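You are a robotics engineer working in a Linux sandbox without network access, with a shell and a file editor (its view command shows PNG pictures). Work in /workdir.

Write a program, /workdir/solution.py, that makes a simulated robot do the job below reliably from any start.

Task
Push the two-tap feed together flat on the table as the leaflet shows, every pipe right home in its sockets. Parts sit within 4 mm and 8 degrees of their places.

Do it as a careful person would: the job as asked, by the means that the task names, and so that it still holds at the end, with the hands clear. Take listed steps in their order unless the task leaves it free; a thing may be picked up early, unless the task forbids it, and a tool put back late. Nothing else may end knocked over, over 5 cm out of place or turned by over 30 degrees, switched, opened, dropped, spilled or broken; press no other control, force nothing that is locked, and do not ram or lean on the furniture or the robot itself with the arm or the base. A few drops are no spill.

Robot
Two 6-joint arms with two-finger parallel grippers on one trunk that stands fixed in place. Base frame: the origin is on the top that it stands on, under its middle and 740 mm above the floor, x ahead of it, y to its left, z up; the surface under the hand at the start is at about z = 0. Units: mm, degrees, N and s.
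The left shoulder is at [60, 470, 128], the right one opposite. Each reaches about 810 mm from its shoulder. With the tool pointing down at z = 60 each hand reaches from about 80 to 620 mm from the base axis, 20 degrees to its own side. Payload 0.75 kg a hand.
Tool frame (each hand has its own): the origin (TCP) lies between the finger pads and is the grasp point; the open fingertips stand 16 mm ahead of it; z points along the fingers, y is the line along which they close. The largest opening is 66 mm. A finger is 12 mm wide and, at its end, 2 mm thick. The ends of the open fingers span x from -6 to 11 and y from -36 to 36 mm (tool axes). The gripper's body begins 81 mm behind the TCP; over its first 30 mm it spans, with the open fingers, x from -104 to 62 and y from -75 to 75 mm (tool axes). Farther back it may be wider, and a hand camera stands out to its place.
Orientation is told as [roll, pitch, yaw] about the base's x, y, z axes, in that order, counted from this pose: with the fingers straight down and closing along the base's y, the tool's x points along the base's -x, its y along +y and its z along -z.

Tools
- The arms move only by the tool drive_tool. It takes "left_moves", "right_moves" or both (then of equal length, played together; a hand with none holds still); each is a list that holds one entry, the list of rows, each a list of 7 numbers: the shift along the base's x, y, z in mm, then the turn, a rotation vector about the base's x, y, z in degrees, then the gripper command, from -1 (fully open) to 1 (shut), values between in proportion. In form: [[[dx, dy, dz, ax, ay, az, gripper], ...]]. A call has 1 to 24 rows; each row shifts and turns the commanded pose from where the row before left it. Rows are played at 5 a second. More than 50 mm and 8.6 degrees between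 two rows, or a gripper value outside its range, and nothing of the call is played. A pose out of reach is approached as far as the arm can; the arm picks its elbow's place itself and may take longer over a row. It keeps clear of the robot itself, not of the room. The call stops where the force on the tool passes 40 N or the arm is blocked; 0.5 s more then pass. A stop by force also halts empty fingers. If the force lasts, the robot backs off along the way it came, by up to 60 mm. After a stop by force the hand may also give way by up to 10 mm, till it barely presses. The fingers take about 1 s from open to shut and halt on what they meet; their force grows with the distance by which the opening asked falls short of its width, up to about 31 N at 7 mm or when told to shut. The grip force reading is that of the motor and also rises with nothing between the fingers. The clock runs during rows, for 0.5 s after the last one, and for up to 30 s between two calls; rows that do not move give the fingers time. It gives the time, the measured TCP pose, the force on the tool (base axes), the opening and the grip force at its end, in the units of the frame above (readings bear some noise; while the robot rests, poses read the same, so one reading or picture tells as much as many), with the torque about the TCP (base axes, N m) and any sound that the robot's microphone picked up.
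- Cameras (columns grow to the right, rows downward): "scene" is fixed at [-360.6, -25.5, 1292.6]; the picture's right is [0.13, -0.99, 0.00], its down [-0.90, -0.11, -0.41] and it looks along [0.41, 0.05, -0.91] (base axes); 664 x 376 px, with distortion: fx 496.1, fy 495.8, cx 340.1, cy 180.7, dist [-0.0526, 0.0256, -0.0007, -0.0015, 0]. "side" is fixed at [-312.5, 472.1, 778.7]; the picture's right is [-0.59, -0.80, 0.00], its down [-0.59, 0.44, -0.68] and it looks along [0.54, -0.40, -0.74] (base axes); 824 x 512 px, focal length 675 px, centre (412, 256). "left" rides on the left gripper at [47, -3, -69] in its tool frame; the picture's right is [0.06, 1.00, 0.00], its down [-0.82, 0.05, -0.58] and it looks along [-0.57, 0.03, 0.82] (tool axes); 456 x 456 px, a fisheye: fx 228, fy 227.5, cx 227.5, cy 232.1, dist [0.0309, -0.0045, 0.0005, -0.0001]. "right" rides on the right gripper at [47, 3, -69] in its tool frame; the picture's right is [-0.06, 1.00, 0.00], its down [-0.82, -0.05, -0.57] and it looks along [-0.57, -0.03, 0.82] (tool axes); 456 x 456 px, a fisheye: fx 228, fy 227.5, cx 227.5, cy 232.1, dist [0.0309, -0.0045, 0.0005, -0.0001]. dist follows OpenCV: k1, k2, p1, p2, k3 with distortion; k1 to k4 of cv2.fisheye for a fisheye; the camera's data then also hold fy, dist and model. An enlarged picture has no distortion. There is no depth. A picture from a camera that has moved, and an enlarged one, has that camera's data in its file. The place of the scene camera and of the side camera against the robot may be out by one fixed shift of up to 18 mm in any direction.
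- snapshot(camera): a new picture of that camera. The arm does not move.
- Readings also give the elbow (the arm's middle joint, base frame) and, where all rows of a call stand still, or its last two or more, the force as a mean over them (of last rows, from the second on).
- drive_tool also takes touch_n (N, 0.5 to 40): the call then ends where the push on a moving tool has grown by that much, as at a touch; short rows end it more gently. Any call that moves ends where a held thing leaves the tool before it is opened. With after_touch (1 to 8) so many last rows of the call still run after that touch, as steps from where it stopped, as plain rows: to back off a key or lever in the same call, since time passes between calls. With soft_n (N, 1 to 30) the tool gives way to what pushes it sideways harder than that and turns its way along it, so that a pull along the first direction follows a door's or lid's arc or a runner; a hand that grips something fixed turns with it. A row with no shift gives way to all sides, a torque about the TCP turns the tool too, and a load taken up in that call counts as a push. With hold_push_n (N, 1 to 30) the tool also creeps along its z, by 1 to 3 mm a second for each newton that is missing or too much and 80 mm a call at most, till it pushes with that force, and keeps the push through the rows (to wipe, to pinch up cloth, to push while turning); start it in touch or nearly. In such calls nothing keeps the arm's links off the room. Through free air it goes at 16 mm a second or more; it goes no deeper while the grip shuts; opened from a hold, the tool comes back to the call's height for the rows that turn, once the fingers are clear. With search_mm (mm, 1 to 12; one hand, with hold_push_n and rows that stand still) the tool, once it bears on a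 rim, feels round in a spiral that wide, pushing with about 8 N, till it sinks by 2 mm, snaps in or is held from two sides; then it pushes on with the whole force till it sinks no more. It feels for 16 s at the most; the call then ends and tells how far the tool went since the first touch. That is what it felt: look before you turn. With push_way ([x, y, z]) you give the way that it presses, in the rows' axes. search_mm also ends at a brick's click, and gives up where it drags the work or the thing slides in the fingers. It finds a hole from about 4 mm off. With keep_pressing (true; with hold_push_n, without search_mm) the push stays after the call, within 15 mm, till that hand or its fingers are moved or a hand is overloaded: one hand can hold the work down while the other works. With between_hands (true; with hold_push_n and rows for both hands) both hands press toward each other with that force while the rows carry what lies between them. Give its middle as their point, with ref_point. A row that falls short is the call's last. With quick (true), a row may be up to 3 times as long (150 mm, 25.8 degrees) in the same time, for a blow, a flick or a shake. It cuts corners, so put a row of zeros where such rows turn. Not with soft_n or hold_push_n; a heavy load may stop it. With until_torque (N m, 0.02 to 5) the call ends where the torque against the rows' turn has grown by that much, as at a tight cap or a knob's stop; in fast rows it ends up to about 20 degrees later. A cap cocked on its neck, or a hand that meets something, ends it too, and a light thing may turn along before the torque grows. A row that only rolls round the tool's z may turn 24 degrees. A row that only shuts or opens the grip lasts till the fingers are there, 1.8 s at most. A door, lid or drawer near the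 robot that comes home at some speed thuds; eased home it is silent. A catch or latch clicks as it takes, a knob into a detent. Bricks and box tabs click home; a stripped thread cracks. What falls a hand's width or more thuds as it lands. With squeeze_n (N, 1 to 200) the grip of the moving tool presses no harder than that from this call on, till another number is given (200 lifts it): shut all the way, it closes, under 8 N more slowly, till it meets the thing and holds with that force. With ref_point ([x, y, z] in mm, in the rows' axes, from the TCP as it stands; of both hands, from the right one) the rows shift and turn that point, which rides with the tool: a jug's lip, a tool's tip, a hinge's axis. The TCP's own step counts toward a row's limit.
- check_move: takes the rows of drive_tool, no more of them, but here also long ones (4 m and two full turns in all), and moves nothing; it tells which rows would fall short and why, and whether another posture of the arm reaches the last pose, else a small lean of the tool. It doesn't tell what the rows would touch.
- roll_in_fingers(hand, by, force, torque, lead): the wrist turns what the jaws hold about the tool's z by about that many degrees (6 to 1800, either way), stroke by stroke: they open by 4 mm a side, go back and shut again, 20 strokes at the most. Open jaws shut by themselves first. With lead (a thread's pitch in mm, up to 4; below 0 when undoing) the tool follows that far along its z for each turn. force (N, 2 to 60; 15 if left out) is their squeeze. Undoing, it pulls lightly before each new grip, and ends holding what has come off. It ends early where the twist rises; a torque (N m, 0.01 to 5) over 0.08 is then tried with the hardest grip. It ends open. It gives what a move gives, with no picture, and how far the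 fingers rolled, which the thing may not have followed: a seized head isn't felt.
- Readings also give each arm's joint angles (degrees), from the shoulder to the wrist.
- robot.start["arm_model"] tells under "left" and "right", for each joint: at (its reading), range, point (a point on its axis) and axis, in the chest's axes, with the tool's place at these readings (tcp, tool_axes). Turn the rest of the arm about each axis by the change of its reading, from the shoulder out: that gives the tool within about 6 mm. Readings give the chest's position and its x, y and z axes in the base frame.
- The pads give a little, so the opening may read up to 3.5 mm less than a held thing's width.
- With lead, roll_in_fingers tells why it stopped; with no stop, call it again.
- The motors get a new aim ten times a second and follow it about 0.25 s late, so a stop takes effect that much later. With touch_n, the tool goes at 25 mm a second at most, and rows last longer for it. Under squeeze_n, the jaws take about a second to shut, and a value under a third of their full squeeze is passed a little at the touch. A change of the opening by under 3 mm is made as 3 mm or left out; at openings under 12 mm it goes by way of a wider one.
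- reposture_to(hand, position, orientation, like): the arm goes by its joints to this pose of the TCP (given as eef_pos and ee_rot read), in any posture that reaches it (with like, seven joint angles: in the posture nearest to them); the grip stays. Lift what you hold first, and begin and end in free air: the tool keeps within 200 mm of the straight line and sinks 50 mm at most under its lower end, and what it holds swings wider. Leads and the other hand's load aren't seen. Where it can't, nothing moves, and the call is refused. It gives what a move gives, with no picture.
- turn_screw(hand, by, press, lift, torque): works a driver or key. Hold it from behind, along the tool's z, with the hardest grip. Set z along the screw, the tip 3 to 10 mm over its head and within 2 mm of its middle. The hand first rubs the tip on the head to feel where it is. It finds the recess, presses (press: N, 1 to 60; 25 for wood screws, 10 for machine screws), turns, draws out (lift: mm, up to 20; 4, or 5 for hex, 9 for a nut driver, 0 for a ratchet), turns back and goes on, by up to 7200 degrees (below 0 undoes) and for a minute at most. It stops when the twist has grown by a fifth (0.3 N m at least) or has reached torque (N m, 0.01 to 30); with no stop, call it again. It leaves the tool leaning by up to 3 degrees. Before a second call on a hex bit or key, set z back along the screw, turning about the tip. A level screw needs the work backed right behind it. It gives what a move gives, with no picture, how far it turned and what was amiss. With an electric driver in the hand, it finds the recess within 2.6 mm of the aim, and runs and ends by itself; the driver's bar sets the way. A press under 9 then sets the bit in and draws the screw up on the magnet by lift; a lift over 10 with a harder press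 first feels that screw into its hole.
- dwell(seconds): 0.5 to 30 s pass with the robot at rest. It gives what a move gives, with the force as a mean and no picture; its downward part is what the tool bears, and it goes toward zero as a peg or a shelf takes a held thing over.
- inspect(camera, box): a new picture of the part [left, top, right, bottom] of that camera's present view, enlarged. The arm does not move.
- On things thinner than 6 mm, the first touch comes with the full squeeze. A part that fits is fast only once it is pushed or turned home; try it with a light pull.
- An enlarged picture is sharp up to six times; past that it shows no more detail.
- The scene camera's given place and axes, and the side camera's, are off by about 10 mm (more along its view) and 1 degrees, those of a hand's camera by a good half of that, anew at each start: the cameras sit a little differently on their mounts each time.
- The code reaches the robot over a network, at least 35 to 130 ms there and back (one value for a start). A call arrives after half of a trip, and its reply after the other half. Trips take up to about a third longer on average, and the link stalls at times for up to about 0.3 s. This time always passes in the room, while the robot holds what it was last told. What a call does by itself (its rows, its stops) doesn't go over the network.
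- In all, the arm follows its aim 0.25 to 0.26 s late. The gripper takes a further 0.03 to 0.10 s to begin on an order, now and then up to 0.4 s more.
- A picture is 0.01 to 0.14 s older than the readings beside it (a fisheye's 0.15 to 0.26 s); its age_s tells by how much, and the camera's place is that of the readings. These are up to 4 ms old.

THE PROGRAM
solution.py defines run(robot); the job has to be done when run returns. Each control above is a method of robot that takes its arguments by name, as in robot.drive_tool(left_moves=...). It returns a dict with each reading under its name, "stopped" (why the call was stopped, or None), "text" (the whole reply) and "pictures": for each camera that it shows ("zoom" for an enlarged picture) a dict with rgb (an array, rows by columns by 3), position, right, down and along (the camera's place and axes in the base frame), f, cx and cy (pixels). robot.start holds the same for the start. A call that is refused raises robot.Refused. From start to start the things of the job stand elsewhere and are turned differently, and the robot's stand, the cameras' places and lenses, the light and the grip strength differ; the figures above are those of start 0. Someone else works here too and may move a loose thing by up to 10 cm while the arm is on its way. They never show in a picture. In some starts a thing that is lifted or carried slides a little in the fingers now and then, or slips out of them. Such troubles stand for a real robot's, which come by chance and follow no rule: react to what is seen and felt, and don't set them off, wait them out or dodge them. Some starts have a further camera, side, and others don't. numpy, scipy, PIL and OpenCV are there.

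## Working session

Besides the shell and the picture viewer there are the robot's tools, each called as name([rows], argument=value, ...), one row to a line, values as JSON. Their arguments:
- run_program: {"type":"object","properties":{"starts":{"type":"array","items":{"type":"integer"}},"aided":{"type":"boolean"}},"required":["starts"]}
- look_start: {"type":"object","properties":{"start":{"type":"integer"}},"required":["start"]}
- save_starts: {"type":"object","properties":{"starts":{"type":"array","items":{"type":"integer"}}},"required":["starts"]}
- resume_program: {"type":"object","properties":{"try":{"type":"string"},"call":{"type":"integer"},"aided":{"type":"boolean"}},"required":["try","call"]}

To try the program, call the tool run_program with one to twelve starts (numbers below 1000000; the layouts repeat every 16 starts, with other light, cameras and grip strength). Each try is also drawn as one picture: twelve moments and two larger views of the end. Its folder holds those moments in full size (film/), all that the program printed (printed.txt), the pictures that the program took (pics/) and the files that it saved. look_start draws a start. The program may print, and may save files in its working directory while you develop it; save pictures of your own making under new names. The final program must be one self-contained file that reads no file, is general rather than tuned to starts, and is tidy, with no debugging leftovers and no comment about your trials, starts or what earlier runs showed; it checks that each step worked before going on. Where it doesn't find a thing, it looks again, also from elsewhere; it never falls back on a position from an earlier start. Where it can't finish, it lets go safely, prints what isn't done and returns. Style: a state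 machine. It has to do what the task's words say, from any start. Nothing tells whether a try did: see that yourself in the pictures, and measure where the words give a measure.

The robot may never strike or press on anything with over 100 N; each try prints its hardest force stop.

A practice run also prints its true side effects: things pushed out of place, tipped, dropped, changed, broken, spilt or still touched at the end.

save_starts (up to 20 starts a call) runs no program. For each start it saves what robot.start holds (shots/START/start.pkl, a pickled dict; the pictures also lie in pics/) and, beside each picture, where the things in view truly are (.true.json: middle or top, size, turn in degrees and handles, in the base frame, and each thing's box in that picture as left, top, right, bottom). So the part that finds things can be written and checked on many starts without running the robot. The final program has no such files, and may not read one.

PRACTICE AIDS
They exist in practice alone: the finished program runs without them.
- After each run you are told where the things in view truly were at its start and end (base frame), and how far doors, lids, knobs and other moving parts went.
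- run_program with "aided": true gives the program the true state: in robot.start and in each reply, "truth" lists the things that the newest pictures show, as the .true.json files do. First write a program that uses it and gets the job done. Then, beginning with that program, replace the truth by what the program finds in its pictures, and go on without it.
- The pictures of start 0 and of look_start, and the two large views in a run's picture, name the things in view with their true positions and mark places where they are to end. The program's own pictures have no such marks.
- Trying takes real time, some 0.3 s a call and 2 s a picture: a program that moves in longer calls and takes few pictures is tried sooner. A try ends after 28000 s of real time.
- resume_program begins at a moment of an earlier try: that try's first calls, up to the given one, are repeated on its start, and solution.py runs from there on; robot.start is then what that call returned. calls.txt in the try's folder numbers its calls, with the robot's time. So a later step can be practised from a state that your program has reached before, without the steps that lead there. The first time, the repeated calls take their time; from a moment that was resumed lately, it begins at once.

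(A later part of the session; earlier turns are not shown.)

```bash
cd /workdir; cat parts/10_*.py parts/20_*.py parts/30_*.py
```

```text
import copy
import itertools

import cv2
import numpy as np
from scipy.ndimage import gaussian_filter1d

# ---------------------------------------------------------------- geometry (mm, degrees)

EX, EY, EZ = np.eye(3)


def rot(vector):
    return cv2.Rodrigues(np.radians(np.asarray(vector, float)))[0]


def rotvec(R):
    return np.degrees(cv2.Rodrigues(np.ascontiguousarray(R))[0].ravel())


def frame(position=(0, 0, 0), R=np.eye(3)):
    T = np.eye(4)
    T[:3, :3], T[:3, 3] = R, position
    return T


def flat(x, y, z, yaw):
    return frame((x, y, z), rot(yaw * EZ))


def inverse(T):
    return frame(-T[:3, :3].T @ T[:3, 3], T[:3, :3].T)


def apply(T, points):
    return np.asarray(points, float) @ T[:3, :3].T + T[:3, 3]


def shifted(T, by):
    return frame(T[:3, 3] + by, T[:3, :3])


def stepped(T, step):
    """T after a shift and a turn about its own origin, both along the base's axes."""
    return frame(T[:3, 3] + step[:3], rot(step[3:]) @ T[:3, :3])


def difference(A, B):
    """The step that takes frame B to frame A."""
    return np.r_[A[:3, 3] - B[:3, 3], rotvec(A[:3, :3] @ B[:3, :3].T)]


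def length(v):
    return np.sqrt(np.sum(np.square(v), axis=-1))


def unit(v):
    return v / np.maximum(length(v), 1e-9)[..., None]


def heading(v):
    return float(np.degrees(np.arctan2(v[1], v[0])))


def toward(angle):
    return rot(angle * EZ)[:, 0]


def wrap(angle, period=360):
    return (angle + period / 2) % period - period / 2


def gaps(balls, others):
    """Surface distances between two sets of balls, each row x, y, z, radius."""
    return length(balls[:, None, :3] - others[:, :3]) - balls[:, 3:] - others[:, 3]


def placed(T, balls):
    return np.c_[apply(T, balls[:, :3]), balls[:, 3]]


# ---------------------------------------------------------------- kinematics and the robot's bulk

UPPER_ARM, FOREARM, HAND = np.array([59.55, 0, 300]), 300.0, 200.0
FLANGE_TO_TOOL = np.array([[0, 0, 1.0], [0, 1, 0], [-1, 0, 0]])
JOINT_RANGE = np.array([[-170, 170], [-95, 66], [12, 165], [-120, 120], [9, 120], [-169, 169]])
FULL_OPENING, PAD_X = 66.0, 3.5
FINGER_BALLS = np.array([[PAD_X, *ball] for ball in
                         [(1, 11, 5), (2, 3, 7), (3, -8, 10), (5, -22, 14), (8, -40, 19), (14, -60, 24)]])
PALM_BALLS = np.array([[x, y, -93, 17] for x in (-9, 9) for y in (-62, -40, -14, 14, 40, 62)]
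                      + [[53, 0, -76, 13], [36, 0, -92, 13], [-45, 0, -115, 20], [-82, 0, -104, 30],
                         [0, 0, -130, 34], [0, 0, -165, 34], [0, 0, -200, 40]], float)


def shoulder(side):
    return np.array([60, 470 * side, 128.0])


def tool_axes(facing, lean):
    """The camera's side of the hand looks toward `facing`; the fingers point that way by `lean`."""
    return rot(facing * EZ) @ rot(-lean * EY) @ np.diag([1.0, -1, -1])


def forward(side, q):
    """The tool's frame and the elbow at the joint angles q."""
    waist = rot(-side * q[0] * EZ)
    elbow = shoulder(side) + waist @ rot(q[1] * EY) @ UPPER_ARM
    forearm = waist @ rot((q[1] + q[2] - 90) * EY)
    flange = forearm @ rot(-side * q[3] * EX) @ rot(q[4] * EY) @ rot(-side * q[5] * EX)
    return frame(elbow + FOREARM * forearm[:, 0] + HAND * flange[:, 0], flange @ FLANGE_TO_TOOL), elbow


def joints_for(side, T):
    """Joint angles that put the tool at T, or as near to it as the arm stretches."""
    wrist = T[:3, 3] - HAND * T[:3, 2] - shoulder(side)
    out, span, upper = length(wrist[:2]), length(wrist), length(UPPER_ARM)
    cosine = np.clip((upper ** 2 + span ** 2 - FOREARM ** 2) / (2 * upper * span), -1, 1)
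    rise = np.arctan2(wrist[2], out) + np.arccos(cosine)
    second = 90 - np.degrees(rise + np.arctan2(UPPER_ARM[0], UPPER_ARM[2]))
    pitch = -heading((out - upper * np.cos(rise), wrist[2] - upper * np.sin(rise)))
    M = (rot(heading(wrist) * EZ) @ rot(pitch * EY)).T @ T[:3, :3] @ FLANGE_TO_TOOL.T
    return np.array([-side * heading(wrist), second, pitch - second + 90,
                     -side * heading((-M[2, 0], M[1, 0])),
                     np.degrees(np.arccos(np.clip(M[0, 0], -1, 1))),
                     -side * heading((M[0, 2], M[0, 1]))])


def arm_balls(T, elbow, opening):
    """Balls that cover fingers, hand and forearm, in that order."""
    finger = FINGER_BALLS + [0, opening / 2, 0, 0]
    hand = placed(T, np.vstack([finger, finger * [1, -1, 1, 1], PALM_BALLS]))
    forearm = np.linspace(hand[-1, :3], elbow, 7)[1:]
    return np.vstack([hand, np.c_[forearm, np.full(6, 45.0)]])


# ---------------------------------------------------------------- the parts and the leaflet's plan

PIPE_RADIUS, FITTING_RADIUS, BORE_RADIUS, DEPTH = 13.0, 16.0, 13.3, 28.0
TABLE, GREY, BRASS, PAPER, HIDDEN = range(5)


class Shape:
    """A kind of part, made of level tubes. A port is the frame of an open end, x pointing out."""

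    def __init__(self, name, radius):
        self.name, self.radius, self.is_pipe = name, radius, radius == PIPE_RADIUS
        self.ports, self.tubes = [], np.zeros((0, 7))
        self.sides, self.rims = np.zeros((0, 8)), np.zeros((0, 14))
        self.balls = np.zeros((0, 4))

    def tube(self, start, end, colour=GREY, thinner=0.0, overlap=0.0):
        span, radius = length(end - start), self.radius - thinner
        axis, count = (end - start) / span, max(1, round(span / 2.5))
        along = np.linspace(start, end, 2 * count + 1)[1::2]
        self.tubes = np.vstack([self.tubes, [*(start - overlap * axis), *(end + overlap * axis), radius]])
        self.sides = np.vstack([self.sides, np.c_[along, np.tile([*axis, radius, colour], (count, 1))]])
        inside = np.linspace(start, end, 2 + int(span / 10))
        self.balls = np.vstack([self.balls, np.c_[inside, np.full(len(inside), radius)]])
        return self

    def rim(self, port, back, radius, slopes, colour=GREY, crease=False):
        """A round edge between two faces whose normals lean outward by `slopes`."""
        turn = np.radians(np.arange(5, 360, 10))[:, None]
        axis, out = port[:3, 0], np.cos(turn) * port[:3, 1] + np.sin(turn) * EZ
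        normals = [np.cos(slope) * out + np.sin(slope) * axis for slope in np.radians(slopes)]
        rows = np.c_[port[:3, 3] - back * axis + radius * out, np.cross(axis, out), np.hstack(normals),
                     np.tile([colour, crease], (len(out), 1))]
        self.rims = np.vstack([self.rims, rows])
        return self

    def end(self, port, chamfer, colour=GREY, thinner=0.0):
        self.rim(port, chamfer, self.radius - thinner, (0, 45), colour)
        return self.rim(port, 0, self.radius - thinner - chamfer, (45, 90), colour)

    def opening(self, distance, angle):
        port = flat(*distance * toward(angle), angle)
        self.ports.append(port)
        if self.is_pipe:
            return self.end(port, 1.2)
        return self.end(port, 0.6).rim(port, 0, BORE_RADIUS, (90, 90), crease=True)

    def outline(self, eye):
        """Points, tangents, outward normals, colours and crease flags of the edges seen from `eye`."""
        axis, radius = self.sides[:, 3:6], self.sides[:, 6:7]
        sight = eye - self.sides[:, :3]
        sight -= axis * np.sum(sight * axis, 1, keepdims=True)
        cosine = np.minimum(radius / np.maximum(length(sight), 1e-6)[:, None], 1)
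        across = np.sqrt(1 - cosine ** 2) * np.cross(axis, unit(sight))
        normals = np.vstack([cosine * unit(sight) + across, cosine * unit(sight) - across])
        sides = np.vstack([self.sides, self.sides])
        sight = unit(eye - self.rims[:, :3])
        first, second = np.sum(sight * self.rims[:, 6:9], 1), np.sum(sight * self.rims[:, 9:12], 1)
        rims = self.rims[np.where(self.rims[:, 13] > 0, first > 0.2, first * second < 0)]
        outward = unit(np.cross(rims[:, 3:6], eye - rims[:, :3]))
        outward *= np.sign(np.sum(outward * (rims[:, 6:9] + rims[:, 9:12]), 1, keepdims=True))
        return (np.vstack([sides[:, :3] + sides[:, 6:7] * normals, rims[:, :3]]),
                np.vstack([sides[:, 3:6], rims[:, 3:6]]), np.vstack([normals, outward]),
                np.r_[sides[:, 7], rims[:, 12]], np.r_[np.zeros(len(sides)), rims[:, 13]] > 0)

    def hit(self, T, eye, rays, swell=0.0):
        """How far each ray from `eye` runs before it meets this shape placed at T."""
        start, end = self.tubes[:, :3], self.tubes[:, 3:6]
        axis, offset, rays = unit(end - start), apply(inverse(T), eye) - start, rays @ T[:3, :3]
        along, slope = np.sum(offset * axis, 1), rays @ axis.T + 1e-12
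        a, b = np.maximum(1 - slope ** 2, 1e-9), rays @ offset.T - slope * along
        square = b * b - a * (length(offset) ** 2 - along ** 2 - (self.tubes[:, 6] + swell) ** 2)
        root = np.sqrt(np.maximum(square, 0))
        caps = (-swell - along) / slope, (length(end - start) + swell - along) / slope
        enter = np.maximum((-b - root) / a, np.minimum(*caps))
        leave = np.minimum((-b + root) / a, np.maximum(*caps))
        return np.where((square > 0) & (enter < leave) & (leave > 0), enter, np.inf).min(1)


def pipe_shape(name, span):
    body = (span / 2 - 1.2) * EX
    return Shape(name, PIPE_RADIUS).tube(-body, body).opening(span / 2, 0).opening(span / 2, 180)


def elbow_shape(bend=16.5):
    shape = Shape("elbow", FITTING_RADIUS).tube(bend * EX, 46.4 * EX).tube(bend * EY, 46.4 * EY)
    arc = [bend * (EX + EY + toward(angle)) for angle in np.linspace(180, 270, 9)]
    for start, end in zip(arc, arc[1:]):
        shape.tube(start, end, overlap=1.6)
    return shape.opening(47, 0).opening(47, 90)


LONG_PIPE, SHORT_PIPE, ELBOW = pipe_shape("long pipe", 100), pipe_shape("short pipe", 70), elbow_shape()
TEE = (Shape("tee", FITTING_RADIUS).tube(-45.4 * EX, 45.4 * EX).tube(0 * EY, 46.4 * EY)
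       .opening(46, 0).opening(46, 180).opening(47, 90))
SOCKET = (Shape("socket", FITTING_RADIUS).tube(-23.4 * EX, 9 * EX).tube(9 * EX, 23 * EX, BRASS, 0.3)
          .opening(24, 180).end(frame(24 * EX), 1.0, BRASS, 0.3)
          .rim(frame(9 * EX), 0, FITTING_RADIUS, (0, 0), crease=True))
KIT = {TEE: 1, LONG_PIPE: 2, ELBOW: 2, SHORT_PIPE: 3, SOCKET: 2}
```

```bash
cd /workdir; cat parts/40_*.py
```

```text
# ---------------------------------------------------------------- pictures

FINGER_CORNER = np.array([8.0, FULL_OPENING / 2 + 0.5, 16.0])
FINGER_FACES = np.array([[0, -1, -0.02, -0.3], [0, 1, 0.3, 7], [1, 0, 0.27, 12.4], [-1, 0, 0.22, 4],
                         [0, 0, 1, 16], [0, 0, -1, 85]])
MAST_BALLS = np.array([[0, 0, 4, 56], [0, 0, 30, 52], [0, 0, 70, 40]]
                      + [[0, 0, z, 30] for z in range(100, 600, 20)], float)
BASE_BALLS = np.array([[x, y * side, z, radius] for side in (1, -1) for x, y, z, radius in
                       [(60, 470, -150, 197), (60, 470, 40, 72), (60, 470, 120, 65)]], float)
PATCH = np.dstack(np.meshgrid(*[np.arange(-70, 71, 2.5)] * 2, [0.0]))


def camera_frame(shot):
    axes = np.column_stack([shot["right"], shot["down"], shot["along"]])
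    return frame(shot["position"], rot(rotvec(axes)))


def meets_balls(eye, rays, balls):
    offset = balls[:, :3] - eye
    along = rays @ offset.T
    return np.any((along > 0) & (length(offset) ** 2 - along ** 2 < balls[:, 3] ** 2), 1)


def meets_fingers(eye, rays, T, opening, swell):
    met = np.zeros(len(rays), bool)
    for mirror in ([1, 1, 1], [1, -1, 1]):
        origin = apply(inverse(T), eye) * mirror - opening / 2 * EY
        slope = (rays @ T[:3, :3] * mirror) @ FINGER_FACES[:, :3].T + 1e-12
        reach = (FINGER_FACES[:, 3] + swell - FINGER_FACES[:, :3] @ origin) / slope
        met |= np.where(slope < 0, reach, 0).max(1) < np.where(slope > 0, reach, np.inf).min(1)
    return met


def summit(score, steps):
    """Where each row of `score` peaks, between the steps, and the nearest step's index."""
    index, row = np.clip(score.argmax(1), 1, len(steps) - 2), np.arange(len(score))
    a, b, c = score[row, index - 1], score[row, index], score[row, index + 1]
    between = np.clip(0.5 * (a - c) / np.minimum(a - 2 * b + c, -1e-9), -1, 1)
    return steps[index] + between * (steps[1] - steps[0]), index


class Picture:
    """A hand camera's picture. The parts are bluer than the table, their brass is yellower."""

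    def __init__(self, shot, arm):
        self.arm, self.joints = arm, arm.joints
        self.rgb = shot["rgb"].astype(np.float32)
        self.distortion = shot["dist"] if shot.get("model") == "fisheye" else None
        self.focal = np.array([shot["f"], shot.get("fy", shot["f"])])
        self.centre = np.array([shot["cx"], shot["cy"]])
        smooth = cv2.GaussianBlur(self.rgb, (0, 0), 1.0)
        self.hue = np.log(smooth[..., :2].mean(2) + 6) - np.log(smooth[..., 2] + 6)
        self.light = smooth.mean(2)
        self.pixels = np.dstack(np.meshgrid(*map(np.arange, self.light.shape[::-1]))).astype(float)
        self.inside = np.ones(self.light.shape, np.uint8)
        if self.distortion is not None:
            radius = length(self.pixels - self.centre)
            lit = cv2.erode((self.light > 20).astype(np.uint8), np.ones((3, 3))) > 0
            self.inside = (radius < np.percentile(radius[lit], 99.8) - 5).astype(np.uint8)
        self.labels = None
        self.update_pose()

    def update_pose(self):
        self.T = self.arm.tool_at(self.joints) @ self.arm.mount
        self.eye = self.T[:3, 3]

    def stretch(self, angle):
        return np.polyval([*self.distortion[::-1], 1], angle ** 2)

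    def project(self, points):
        local = (points - self.eye) @ self.T[:3, :3]
        if self.distortion is None:
            return local[..., :2] / np.maximum(local[..., 2:], 1e-3) * self.focal + self.centre
        angle = np.arctan2(length(local[..., :2]), local[..., 2])[..., None]
        angle = np.minimum(angle, 1.6)
        return unit(local[..., :2]) * angle * self.stretch(angle) * self.focal + self.centre

    def rays(self, pixels):
        plane = (np.asarray(pixels, float) - self.centre) / self.focal
        if self.distortion is None:
            return unit(np.concatenate([plane, np.ones_like(plane[..., :1])], -1)) @ self.T[:3, :3].T
        angle = seen = length(plane)[..., None]
        for _ in range(4):
            angle = seen / self.stretch(angle)
        return np.concatenate([unit(plane) * np.sin(angle), np.cos(angle)], -1) @ self.T[:3, :3].T

    def on_plane(self, pixels, z):
        rays = self.rays(pixels)
        return self.eye + rays * (self.eye[2] - z) / np.maximum(-rays[..., 2:], 0.05)

    @staticmethod
    def sample(image, pixels, mode=cv2.INTER_LINEAR, outside=0):
        if not pixels.size:
            return np.zeros(pixels.shape[:-1], image.dtype)
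        grid = np.clip(pixels, -1e4, 1e4).astype(np.float32).reshape(len(pixels), -1, 2)
        values = cv2.remap(image, grid, None, mode, borderMode=cv2.BORDER_CONSTANT, borderValue=outside)
        return values.reshape(pixels.shape[:-1] + image.shape[2:])

    def label_at(self, pixels):
        return self.sample(self.labels, pixels, cv2.INTER_NEAREST, HIDDEN)

    def classify(self, hidden):
        """Labels each pixel; `hidden` tells which rays end on something known that is not a part."""
        rays = self.rays(self.pixels[1::3, 1::3])
        masked = hidden(self.eye, rays.reshape(-1, 3)).reshape(rays.shape[:2]) | (rays[..., 2] > -0.3)
        masked = cv2.resize(masked.astype(np.uint8), self.light.shape[::-1], interpolation=cv2.INTER_NEAREST)
        shown = (masked == 0) & (self.inside > 0)
        bright = shown & (self.light > 0.6 * np.percentile(self.light[self.inside > 0], 80))
        bright = bright if bright.any() else self.inside > 0
        blue = np.percentile(self.hue[bright], 60) - self.hue
        peak = np.minimum(cv2.dilate(blue, np.ones((7, 7))), 0.4)
        base = np.clip(cv2.erode(blue, np.ones((9, 9))), 0, 0.1)
        self.shade = self.light / np.median(self.light[bright])
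        self.labels = np.select([~shown, (peak > 0.16) & (blue > 0.38 * peak + 0.62 * base),
                                 (blue < -0.25) & (self.shade > 0.3), self.shade < 0.35, blue > 0.09],
                                [HIDDEN, GREY, BRASS, HIDDEN, PAPER], TABLE).astype(np.uint8)

    def edges(self, shape, T, others=(), hidden=None):
        """The visible edge points of a shape at T, with their places and directions in the picture."""
        points, tangents, normals, colours, creases = shape.outline(apply(inverse(T), self.eye))
        points, tangents, normals = apply(T, points), tangents @ T[:3, :3].T, normals @ T[:3, :3].T
        pixels, rays = self.project(points), unit(points + 0.9 * normals - self.eye)
        met = np.min([other.hit(at, self.eye, rays) for other, at in [(shape, T), *others]], 0)
        keep = met > length(points - self.eye) + np.where(creases, -5, 1.5)
        keep &= self.sample(self.inside, pixels, cv2.INTER_NEAREST) > 0
        if hidden:
            keep &= ~hidden(self.eye, rays)
        along = unit(self.project(points + 0.1 * tangents) - pixels)
        across = along[:, ::-1] * [-1, 1]
        scale = 10 * np.sum(across * (self.project(points + 0.1 * normals) - pixels), 1)
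        fields = dict(point=points, normal=normals, colour=colours, free=np.isinf(met) & ~creases, pixel=pixels,
                      along=along, across=across * np.sign(scale)[:, None], scale=np.abs(scale) + 1e-3)
        return {name: values[keep] for name, values in fields.items()}

    def offsets(self, edges, reach, sharp):
        """How far outside the predicted edges the real ones lie (mm), and how clear each is (0 to 1)."""
        spread = np.maximum(reach * edges["scale"], 2.0)[:, None]
        span = min(1.5 * spread.max(), 70) + 5
        steps, row = np.arange(-span, span + 0.1, 0.5 if sharp else 1.0), np.arange(len(spread))
        lines = edges["pixel"][:, None] + steps[:, None] * edges["across"][:, None]
        strips = lines[:, :, None] + np.array([-1.5, 0, 1.5])[:, None] * edges["along"][:, None, None]
        inside = gaussian_filter1d(self.sample(self.inside, lines, cv2.INTER_NEAREST) * 1.0, 3, axis=1) > 0.97
        window = np.exp(-0.5 * (steps / spread) ** 2) * (np.abs(steps) < 1.5 * spread) * inside
        if sharp:
            colour = self.sample(self.rgb, strips, cv2.INTER_CUBIC).mean(2)
            slope = 2 * length(gaussian_filter1d(colour, 1.6, axis=1, order=1)
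                               - gaussian_filter1d(colour, 5, axis=1, order=1))
            _, index = summit(slope * window, steps)
            between, _ = summit(np.take_along_axis(slope, index[:, None] + [-1, 0, 1], 1), np.array([-0.5, 0, 0.5]))
            clear = np.clip((slope[row, index] - 2) / 6, 0, 1) * inside[row, index]
            return (steps[index] + between) / edges["scale"], clear
        slope = gaussian_filter1d(self.sample(self.hue, strips).mean(2), 1.5, axis=1, order=1)
        slope *= np.where(edges["colour"] == BRASS, -1, 1)[:, None]
        slope *= np.clip(self.sample(self.light, lines) / 25 - 1, 0, 1)
        found, index = summit(slope * window, steps)
        clear = np.clip((slope[row, index] - 0.008) / 0.02, 0, 1) * edges["free"] * inside[row, index]
        return found / edges["scale"] + 0.4, clear

    def probes(self, edges, by):
        """Pixels `by` mm outside the free edges (inside, if negative)."""
        return (edges["pixel"] + by * edges["scale"][:, None] * edges["across"])[edges["free"]]

    def support(self, edges):
        """How many edge points can be judged, and the shares with the part inside and none outside."""
        inner, outer = (self.label_at(self.probes(edges, by)) for by in (-4, 4))
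        shown = inner != HIDDEN
        if shown.sum() < 20:
            return 0, 1.0, 1.0
        return shown.sum(), np.isin(inner[shown], (GREY, BRASS)).mean(), (outer != GREY).mean()

    def match(self, blob):
        """The overlap, shape and pose of the part whose silhouette is most like a blob of pixels."""
        cells = (self.on_plane(self.pixels[blob], 15).mean(0) + PATCH).reshape(-1, 3)
        rays, pixels = unit(cells - self.eye), self.project(cells)
        filled = self.sample(blob.astype(np.uint8), pixels, cv2.INTER_NEAREST) > 0
        brass = filled & (self.label_at(pixels) == BRASS)
        if filled.sum() < 100:
            return 0, None, None
        centre = cells[filled].mean(0)

        def attempt(shape, yaw):
            T = flat(*centre[:2], shape.radius, yaw)
            T = shifted(T, -T[:3, :3] @ shape.balls[:, :3].mean(0))
            T = shifted(T, centre - cells[np.isfinite(shape.hit(T, self.eye, rays))].mean(0))
            covered = np.isfinite(shape.hit(T, self.eye, rays, swell=0.5))
            return (covered & filled).sum() / (covered | filled).sum(), shape, T

        def best(shape, yaws):
            return max((attempt(shape, yaw) for yaw in yaws), key=lambda entry: entry[0])

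        if brass.sum() > 0.1 * filled.sum():
            rough = [attempt(SOCKET, heading(cells[brass].mean(0) - centre))]
        else:
            along = heading(np.linalg.svd(cells[filled] - centre, full_matrices=False)[2][0])
            rough = [attempt(LONG_PIPE, along), attempt(SHORT_PIPE, along),
                     best(TEE, along + np.arange(0, 360, 30)), best(ELBOW, along + np.arange(15, 360, 30))]
        _, shape, T = max(rough, key=lambda entry: entry[0])
        return best(shape, heading(T[:3, 0]) + np.arange(-18, 19, 3))

    def strangers(self, known):
        """Overlaps, shapes and poses of whole parts in view that the `known` ones don't account for."""
        rest = np.isin(self.labels, (GREY, BRASS))
        rays, unexplained = self.rays(self.pixels[rest]), np.ones(rest.sum(), bool)
        for shape, T in known:
            near = unexplained & meets_balls(self.eye, rays, np.array([[*T[:3, 3], 65]]))
            unexplained[near] = np.isinf(shape.hit(T, self.eye, rays[near], swell=2))
        rest[rest] = unexplained
        for operation, size in ((cv2.MORPH_CLOSE, 5), (cv2.MORPH_OPEN, 3)):
            rest = cv2.morphologyEx(rest.astype(np.uint8), operation, np.ones((size, size)))
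        count, blobs, sizes, spots = cv2.connectedComponentsWithStats(rest)
        found = []
        for index in range(1, count):
            distance = length(self.on_plane(spots[index], 15) - self.eye)
            area = sizes[index, 4] * (distance / self.focal[0]) ** 2
            if distance > 1.9 * self.eye[2] or not 600 < area < 9000:
                continue
            blob = (blobs == index).astype(np.uint8)
            ring = cv2.dilate(blob, np.ones((13, 13))) > cv2.dilate(blob, np.ones((7, 7)))
            glare = np.median(self.light[blob > 0]) > 1.05 * np.median(self.light[ring])
            if (self.labels[ring] == TABLE).mean() > 0.4 and (self.labels[ring] == HIDDEN).mean() < 0.06 and not glare:
                found.append(self.match(blob > 0))
        return sorted((match for match in found if match[0] > 0.8), key=lambda match: -match[0])


def find_mount(arm, shots):
    """The camera's true place on the hand, from the corners of the open fingertips, or None."""
    pictures = [Picture(shot, arm) for shot in shots]
    light = np.max([shot["rgb"].mean(2) / np.percentile(shot["rgb"].mean(2), 80) for shot in shots], 0)
    picture, rays = pictures[-1], []
    for side in (-1, 1):
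        expected = picture.project(apply(arm.tool, FINGER_CORNER * [1, side, 1]))
        pixels = expected + np.dstack(np.meshgrid(*[np.arange(-45, 45, 0.25)] * 2))
        patch = picture.sample(light.astype(np.float32), pixels, cv2.INTER_CUBIC)
        dark = pixels[patch < (np.percentile(patch, 5) + np.percentile(patch, 70)) / 2]
        rays.append(picture.rays(dark[np.argmin(dark @ [0.5 * side, 1])]) @ arm.tool[:3, :3])
    normal = unit(np.cross(*rays))
    turn = rot(np.degrees(np.cross(unit(EY - normal[1] * normal), EY)))
    rays = np.array(rays) @ turn.T
    ranges = np.linalg.lstsq(np.c_[-rays[0], rays[1]], 2 * FINGER_CORNER[1] * EY, rcond=None)[0]
    mount = frame(FINGER_CORNER * [1, 0, 1] - ranges @ rays / 2, turn @ arm.mount[:3, :3])
    change = difference(mount, arm.given_mount)
    return mount if length(change[:3]) < 22 and length(change[3:]) < 2.5 else None


class Leaflet:
    """The standing leaflet: a tent whose frame lies in the middle of its front foot, x pointing back."""

    WIDTH, DEPTH, HEIGHT, LEAN = 420.0, 195.0, 268.0, np.radians(20)

    def __init__(self, T):
        self.T = T
        cosine, sine = np.cos(self.LEAN), np.sin(self.LEAN)
        self.faces = np.array([[-cosine, 0, sine, 0], [cosine, 0, sine, cosine * self.DEPTH], [0, 0, 1, self.HEIGHT],
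                               [0, 1, 0, self.WIDTH / 2], [0, -1, 0, self.WIDTH / 2]])

    def gap(self, balls):
        beyond = apply(inverse(self.T), balls[:, :3]) @ self.faces[:, :3].T - self.faces[:, 3]
        pair = np.c_[beyond[:, :3].max(1), beyond[:, 3:].max(1)]
        return (length(np.maximum(pair, 0)) + np.minimum(pair.max(1), 0) - balls[:, 3]).min()

    @classmethod
    def find(cls, pictures, cell=4.0):
        """Looks for a straight foot with printed paper behind it and bare table in front and beside it."""
        grid = np.dstack(np.meshgrid(np.arange(-500, 700, cell), np.arange(-600, 600, cell), [0.0]))
        votes = np.zeros(grid.shape[:2], np.float32)
        for picture in pictures:
            picture.update_pose()
            shade = picture.shade * picture.rgb.mean(2) / np.maximum(picture.light, 1)
            blank = cv2.morphologyEx(shade, cv2.MORPH_CLOSE, np.ones((7, 7)))
            table = picture.labels == TABLE
            ink = (shade < 0.6 * blank) & (blank > 0.7) & (cv2.blur(table * 1.0, (9, 9)) < 0.1) & (picture.inside > 0)
            printed = (cv2.blur(ink * 1.0, (45, 45)) > 0.012) & np.isin(picture.labels, (PAPER, GREY))
            votes += picture.sample((1.0 * printed - table).astype(np.float32), picture.project(grid))
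        votes = np.clip(votes, -1, 1)
        offsets = cell * np.dstack(np.meshgrid(*[np.arange(-64, 65)] * 2, [0.0]))

        def best(yaw):
            back, aside = np.moveaxis(np.abs(offsets @ rot(yaw * EZ) - 30 * EX)[..., :2], 2, 0)
            inner = np.clip((30 - back) / cell + 0.5, 0, 1) * np.clip((cls.WIDTH / 2 - aside) / cell + 0.5, 0, 1)
            outer = (offsets @ toward(yaw) > -25) & (offsets @ toward(yaw) < 60) & (aside < cls.WIDTH / 2 + 25)
            kernel = (2 * inner - outer).astype(np.float32)
            score = cv2.filter2D(votes, -1, kernel, borderType=cv2.BORDER_CONSTANT) / np.abs(kernel).sum()
            score[(grid - 150 * EX) @ toward(yaw) < 0] = -1
            return score.max(), yaw, grid.reshape(-1, 3)[score.argmax()]

        yaw = max(map(best, range(0, 360, 6)), key=lambda entry: entry[0])[1]
        score, yaw, foot = max(map(best, range(yaw - 5, yaw + 6)), key=lambda entry: entry[0])
        return cls(flat(*foot, yaw)) if score > 0.5 else None
```

```bash
cd /workdir; cat parts/50_*.py parts/60_*.py
```

```text
# ---------------------------------------------------------------- an arm

DEAD_BAND = np.array([0.13, 0.6, 0.4, 0.3, 0.2, 0.35])


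class Arm:
    """One arm. Its true pose is the read one, corrected by `errors`: six joint offsets, a shift and a tilt."""

    def __init__(self, name, index, start):
        self.name, self.side, self.slots = name, 1 - 2 * index, slice(12 * index, 12 * index + 12)
        self.errors, self.held, self.grip = np.zeros(12), None, -1.0
        self.read(start)
        self.given_mount = inverse(forward(self.side, self.joints)[0]) @ camera_frame(start["pictures"][name])
        self.mount, self.last_seen = self.given_mount, self.tool
        self.command, self.slack, self.sag = self.joints, np.zeros(6), np.zeros(6)

    def read(self, reply):
        roll, pitch, yaw = reply[self.name + "_ee_rot"]
        axes = rot(yaw * EZ) @ rot(pitch * EY) @ rot(roll * EX) @ np.diag([-1.0, 1, -1])
        self.joints = joints_for(self.side, frame(reply[self.name + "_eef_pos"], axes))
        self.opening = reply[self.name + "_grip_width"]

    def read_picture(self, shot):
        self.joints = joints_for(self.side, camera_frame(shot) @ inverse(self.given_mount))

    def tool_at(self, joints, errors=None):
        errors = self.errors if errors is None else errors
        T = forward(self.side, joints + errors[:6])[0]
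        return frame(T[:3, 3] + errors[6:9], T[:3, :3] @ rot(errors[9:]))

    @property
    def tool(self):
        return self.tool_at(self.joints)

    def joints_to(self, T):
        """The readings at which the tool truly stands at T."""
        bare = frame(T[:3, 3] - self.errors[6:9], T[:3, :3] @ rot(-self.errors[9:]))
        return joints_for(self.side, bare) - self.errors[:6]

    def balls(self, joints=None, opening=None):
        joints = self.joints if joints is None else joints
        return arm_balls(self.tool_at(joints), forward(self.side, joints)[1], opening or self.opening)

    def open_to(self, opening):
        self.grip = 1 - 2 * opening / FULL_OPENING

    def still(self):
        return [0.0] * 6 + [self.grip]

    def rows(self, path, pace):
        """Rows that lead the readings along a path of joint angles, allowing for sag and friction."""
        rows, here = [], self.joints
        for target in path:
            change = difference(*(forward(self.side, q)[0] for q in (target, here)))
            count = int(max(length(change[:3]) / pace, length(change[3:]) / 7, np.abs(target - here).max() / 7)) + 1
            moving = np.abs(target - here) > 0.04
            self.slack = np.where(moving, DEAD_BAND * np.sign(target - here), self.slack)
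            for here in np.linspace(here, np.where(moving, target, here), count + 1)[1:]:
                command = here - self.sag + self.slack
                step = difference(*(forward(self.side, q)[0] for q in (command, self.command)))
                pieces = int(max(length(step[:3]) / 48, length(step[3:]) / 8.3)) + 1
                rows += [(step / pieces).tolist() + [self.grip]] * pieces
                self.command = command
            rows.append(self.still())
        return rows

    def note_sag(self):
        self.sag = self.joints - self.command + self.slack


# ---------------------------------------------------------------- what is known of the table

SEARCH = ((8, False), (5, False), (2.5, False), (1.2, True), (0.7, True))
WIDE_SEARCH = ((18, False), (14, False), (10, False), *SEARCH)


def twist_about(point):
    """Turns a shift and a turn about `point` into the same motion about the base's origin."""
    return np.block([[np.eye(3), np.radians(np.cross(np.eye(3), point))], [np.zeros((3, 3)), np.eye(3)]])


def levers(points, directions):
    """How far points move along their directions for each unit of a motion about the base's origin."""
    return np.c_[directions, np.radians(np.cross(points, directions))]


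class Part:
    """One part. `local` is its pose on the table, or in the hand of the arm that holds it; None if unknown."""

    def __init__(self, shape, index):
        self.shape, self.slots = shape, slice(24 + 6 * index, 30 + 6 * index)
        self.local, self.arm, self.fitted = None, None, False
        self.seen, self.agreement = 0, 0.0

    @property
    def T(self):
        return self.arm.tool @ self.local if self.arm else self.local

    @property
    def balls(self):
        return placed(self.T, self.shape.balls)

    @property
    def loose(self):
        return self.local is not None and not self.arm and not self.fitted


class Joint:
    """A port of a part that goes into, or over, a port of a part that is already in the feed."""

    def __init__(self, part, port, parent, parent_port):
        self.part, self.port, self.parent, self.parent_port = part, port, parent, parent_port
        self.depth = DEPTH

    def frames(self):
        return self.part.T @ self.part.shape.ports[self.port], self.parent.T @ self.parent.shape.ports[self.parent_port]

    def state(self):
        """Depth, then the part's sideways offset and its turn against the parent's port (base axes)."""
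        own, other = self.frames()
        axis, offset = (own if self.parent.shape.is_pipe else other)[:3, 0], own[:3, 3] - other[:3, 3]
        return (offset @ unit(own[:3, 0] - other[:3, 0]), offset - (offset @ axis) * axis,
                np.degrees(np.cross(own[:3, 0], other[:3, 0])))


class Map:
    """The parts' poses and the arms' errors, estimated together from the hand cameras' pictures."""

    def __init__(self, arms):
        self.arms, self.joints, self.leaflet = arms, [], None
        shapes = [shape for shape, count in KIT.items() for _ in range(count)]
        self.parts = [Part(shape, index) for index, shape in enumerate(shapes)]
        arm_spread = [1.2, 0.5, 0.5, 2.5, 2, 2.5, 5, 2.5, 1.5, 0.6, 0.6, 0.4]
        self.covariance = np.diag(np.square(arm_spread * 2 + [1.0] * 6 * len(shapes)))
        self.jumps = np.zeros(len(self.covariance))

    @property
    def known(self):
        return [part for part in self.parts if part.local is not None]

    def blur(self, item, spread):
        self.covariance[item.slots, item.slots] += np.diag(np.square(spread))

    def reset(self, part, local, spread):
        part.local = local
        self.covariance[part.slots], self.covariance[:, part.slots] = 0, 0
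        self.blur(part, spread)

    def lay(self, part, T, spread=15.0):
        """Notes that a part lies flat on the table at about T."""
        part.arm, height = None, FITTING_RADIUS if part.fitted else part.shape.radius
        self.reset(part, flat(*T[:2, 3], height, heading(T[:3, 0])), [spread, spread, 0.1, 0.1, 0.1, spread])

    def attach(self, part, arm):
        """Notes that the fingers have shut on a part, which centres it between them."""
        local = inverse(arm.tool) @ part.T
        legs = [local @ port for port in part.shape.ports]
        leg = min(legs, key=lambda port: abs(port[1, 3]) + 20 * abs(port[1, 0]) + 0.1 * length(port[:3, 3]))
        axis = leg[:3, 0]
        contact = leg[:3, 3] + axis * (([PAD_X, 0, 7] - leg[:3, 3]) @ axis)
        turn = rot(np.degrees(np.cross(axis, unit(axis * [1, 0, 1]))))
        local = frame(contact * [1, 0, 1], turn) @ frame(-contact) @ local
        part.arm, arm.held = arm, part
        self.reset(part, local, [1.0, 1.0, 1.0, 1.0, 1.0, 1.0])

    def detach(self, arm):
        part, T = arm.held, arm.held.T
        arm.held = None
        self.lay(part, T, 3.0)

    def hidden(self, eye, rays):
        """Which rays meet the robot itself."""
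        met = np.zeros(len(rays), bool)
        for arm in self.arms:
            met |= meets_fingers(eye, rays, arm.tool, arm.opening, 1.0)
            if length(apply(arm.tool, arm.mount[:3, 3]) - eye) > 20:
                met |= meets_balls(eye, rays, arm.balls()[2 * len(FINGER_BALLS) - 1:])
        return met | meets_balls(eye, rays, MAST_BALLS[:12]) | meets_balls(eye, rays, BASE_BALLS[[1, 2, 4, 5]])

    def edges(self, picture, part, poses):
        T = poses[part]
        others = [(other.shape, at) for other, at in poses.items()
                  if other is not part and length(at[:3, 3] - T[:3, 3]) < 130]
        return picture.edges(part.shape, T, others, self.hidden)

    def in_view(self, picture, poses):
        margin = 60 * picture.focal[0] / picture.eye[2]
        return [part for part, T in poses.items() if length(T[:3, 3] - picture.eye) < 2.5 * picture.eye[2] + 60
                and np.all(np.abs(picture.project(T[:3, 3]) - np.array(picture.light.shape[::-1]) / 2)
                           < np.array(picture.light.shape[::-1]) / 2 + margin)]

    def observe(self, wide, close=(), search=SEARCH):
        """Brings the map up to date with whole pictures and, if given, enlarged ones."""
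        self.let_time_pass()
        newcomers = []
        for picture in wide:
            picture.classify(self.hidden)
            newcomers += self.reconcile(picture)
        self.adjust([*wide, *close], search)
        for picture in wide:
            poses = {part: part.T for part in self.known}
            for part in self.in_view(picture, poses):
                near = length(part.T[:3, 3] - picture.eye) < 1.7 * picture.eye[2]
                if part.loose and near and (picture.support(self.edges(picture, part, poses))[1] < 0.55
                                            or part in newcomers and part.agreement < 0.55):
                    part.local = None

    def let_time_pass(self):
        stir = 0.6
        for arm in self.arms:
            moved = difference(arm.tool, arm.last_seen)
            travel = min(length(moved[:3]) + 2 * length(moved[3:]), 100) + (15 if arm.held else 0)
            stir += min(length(moved[:3]), 3) if arm.held and arm.held.fitted else 0
            self.blur(arm, [0] * 6 + [0.1 + 0.008 * travel] * 3 + [0.02 + 0.002 * travel] * 3)
            arm.last_seen = arm.tool
        for part in self.known:
            self.blur(part, [0.2, 0.2, 0, 0, 0, 0.2] if part.loose else
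                      [0.5, 0.1, 0.3, 0.1, 0.4, 0.1] if part.arm else [stir] * 3 + [0.6] * 3)

    def reconcile(self, picture):
        """Finds loose parts that are not where the map has them; returns those that it has entered anew."""
        poses = {part: part.T for part in self.known}
        sure = [part for part in self.known if not part.loose]
        for part in self.in_view(picture, poses):
            count, inside, outside = picture.support(self.edges(picture, part, poses))
            if part.loose and count and min(inside, outside) > 0.9:
                sure.append(part)
        newcomers = []
        for _, shape, T in picture.strangers([(part.shape, poses[part]) for part in sure]):
            rivals = [part for part in self.parts if part.shape is shape and part not in sure]
            distances = [45 if part.local is None else length(part.T[:3, 3] - T[:3, 3]) for part in rivals]
            if min(distances, default=np.inf) > 150:
                continue
            part = rivals[int(np.argmin(distances))]
            sure.append(part)
            for other in self.known:
                if other not in sure and gaps(other.balls, placed(T, shape.balls)).min() < -18:
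                    other.local = None
            if part.local is not None:
                if shape.is_pipe and T[:3, 0] @ part.T[:3, 0] < 0:
                    T = T @ flat(0, 0, 0, 180)
                jump = difference(T, part.T)
                J = levers(np.tile(T[:3, 3], (2, 1)), np.eye(3)[:2]) @ (self.motion(part) - self.motion(picture.arm))
                if abs(jump[5]) < 15 and length(jump[:3]) < 4 + 3 * np.sqrt(np.trace(J @ self.covariance @ J.T)):
                    part.local = T
                    self.jumps[part.slots] += jump
                    continue
            self.lay(part, T)
            newcomers.append(part)
        return newcomers

    def motion(self, item):
        """How an arm's hand or a part moves, about the base's origin, with each of the unknowns."""
        J = np.zeros((6, len(self.covariance)))
        if isinstance(item, Arm):
            tool = item.tool
            steps = [difference(item.tool_at(item.joints, item.errors + step), tool) for step in 0.1 * np.eye(12)]
            J[:, item.slots] = twist_about(tool[:3, 3]) @ np.transpose(steps) / 0.1
        elif item.arm:
            J += self.motion(item.arm)
            J[:, item.slots] = twist_about(item.T[:3, 3]) @ np.kron(np.eye(2), item.arm.tool[:3, :3])
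        else:
            J[:, item.slots] = twist_about(item.T[:3, 3])
        return J

    def ties(self, motions):
        """Weighted equations for what is known without looking: joints are coaxial, the feed lies flat."""
        equations = [np.zeros((0, len(self.covariance) + 1))]
        for joint in self.joints:
            depth, offset, turn = joint.state()
            own, other = joint.frames()
            port = own if joint.part.shape.is_pipe else other
            axes = own[:3, :3].T
            rows = np.vstack([levers(np.tile(port[:3, 3], (3, 1)), axes), np.c_[np.zeros((2, 3)), axes[1:]]])
            wanted = np.r_[joint.depth - depth, -axes[1:] @ offset, -axes[1:] @ turn]
            equations.append(np.c_[rows @ (motions[joint.part] - motions[joint.parent]), wanted]
                             / np.array([[3.0], [0.5], [0.5], [1.5], [1.5]]))
        lifted = any(arm.held and arm.held.fitted for arm in self.arms)
        for part in self.known:
            if part.fitted and not lifted:
                ends = apply(part.T, [port[:3, 3] for port in part.shape.ports] + [np.zeros(3)])
                rows = levers(ends, np.tile(EZ, (len(ends), 1))) @ motions[part]
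                equations.append(np.c_[rows, FITTING_RADIUS - ends[:, 2]] / (2.0 if part.shape.is_pipe else 0.4))
            if part.fitted and len(part.shape.ports) < 3 and part.shape is not ELBOW and not part.arm:
                equations.append(np.r_[np.r_[np.zeros(3), part.T[:3, 0]] @ motions[part], 0][None])
        return np.vstack(equations)

    def adjust(self, pictures, search):
        """Moves parts and hands till the parts' outlines lie on the edges in the pictures."""
        size, prior = len(self.covariance), np.linalg.inv(self.covariance)
        away, self.jumps = self.jumps, np.zeros(size)
        for reach, sharp in [(0, False)] * bool(self.joints) + list(search):
            motions = {item: self.motion(item) for item in self.arms + self.known}
            poses, blocks = {part: part.T for part in self.known}, []
            for picture in pictures if reach else ():
                picture.update_pose()
                for part in self.in_view(picture, poses):
                    edges = self.edges(picture, part, poses)
                    if len(edges["point"]) >= 8:
                        J = levers(edges["point"], edges["normal"]) @ (motions[part] - motions[picture.arm])
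                        blocks.append((part, J, edges["scale"], *picture.offsets(edges, reach, sharp)))
            ties = self.ties(motions)
            base, pull = prior + ties[:, :-1].T @ ties[:, :-1], ties[:, :-1].T @ ties[:, -1] - prior @ away
            step, biases = np.zeros(size), [0.0] * len(blocks)
            for lenience in (4, 2, 1, 1):
                H, g, fits = base.copy(), pull.copy(), []
                for index, (part, J, scale, offsets, clear) in enumerate(blocks):
                    noise = np.hypot(0.5 / scale, 0.1) if sharp else np.hypot(1 / scale, 0.5)
                    miss = (offsets - J @ step - biases[index]) / np.maximum(0.7 * noise, reach * (0.15 if sharp else 0.3))
                    weights = clear / (1 + (miss / lenience) ** 2) ** 2 / (2 * noise) ** 2
                    shared = weights / (weights.sum() + (0.4 * noise.mean()) ** -2)
                    biases[index] = shared @ (offsets - J @ step)
                    weighted = (J - shared @ J).T * weights
                    H, g = H + weighted @ J, g + weighted @ offsets
                    fits.append((part, (np.abs(miss) < 2) & (clear > 0.3)))
                step = np.linalg.solve(H, g)
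            away += step
            for arm in self.arms:
                arm.errors = arm.errors + step[arm.slots]
            for part in self.known:
                part.local = stepped(part.local, step[part.slots])
        self.covariance = np.linalg.inv(H)
        for picture in pictures:
            picture.update_pose()
        for part in self.parts:
            good = np.concatenate([[]] + [good for other, good in fits if other is part])
            part.seen, part.agreement = good.sum(), good.sum() / max(len(good), 1)
```

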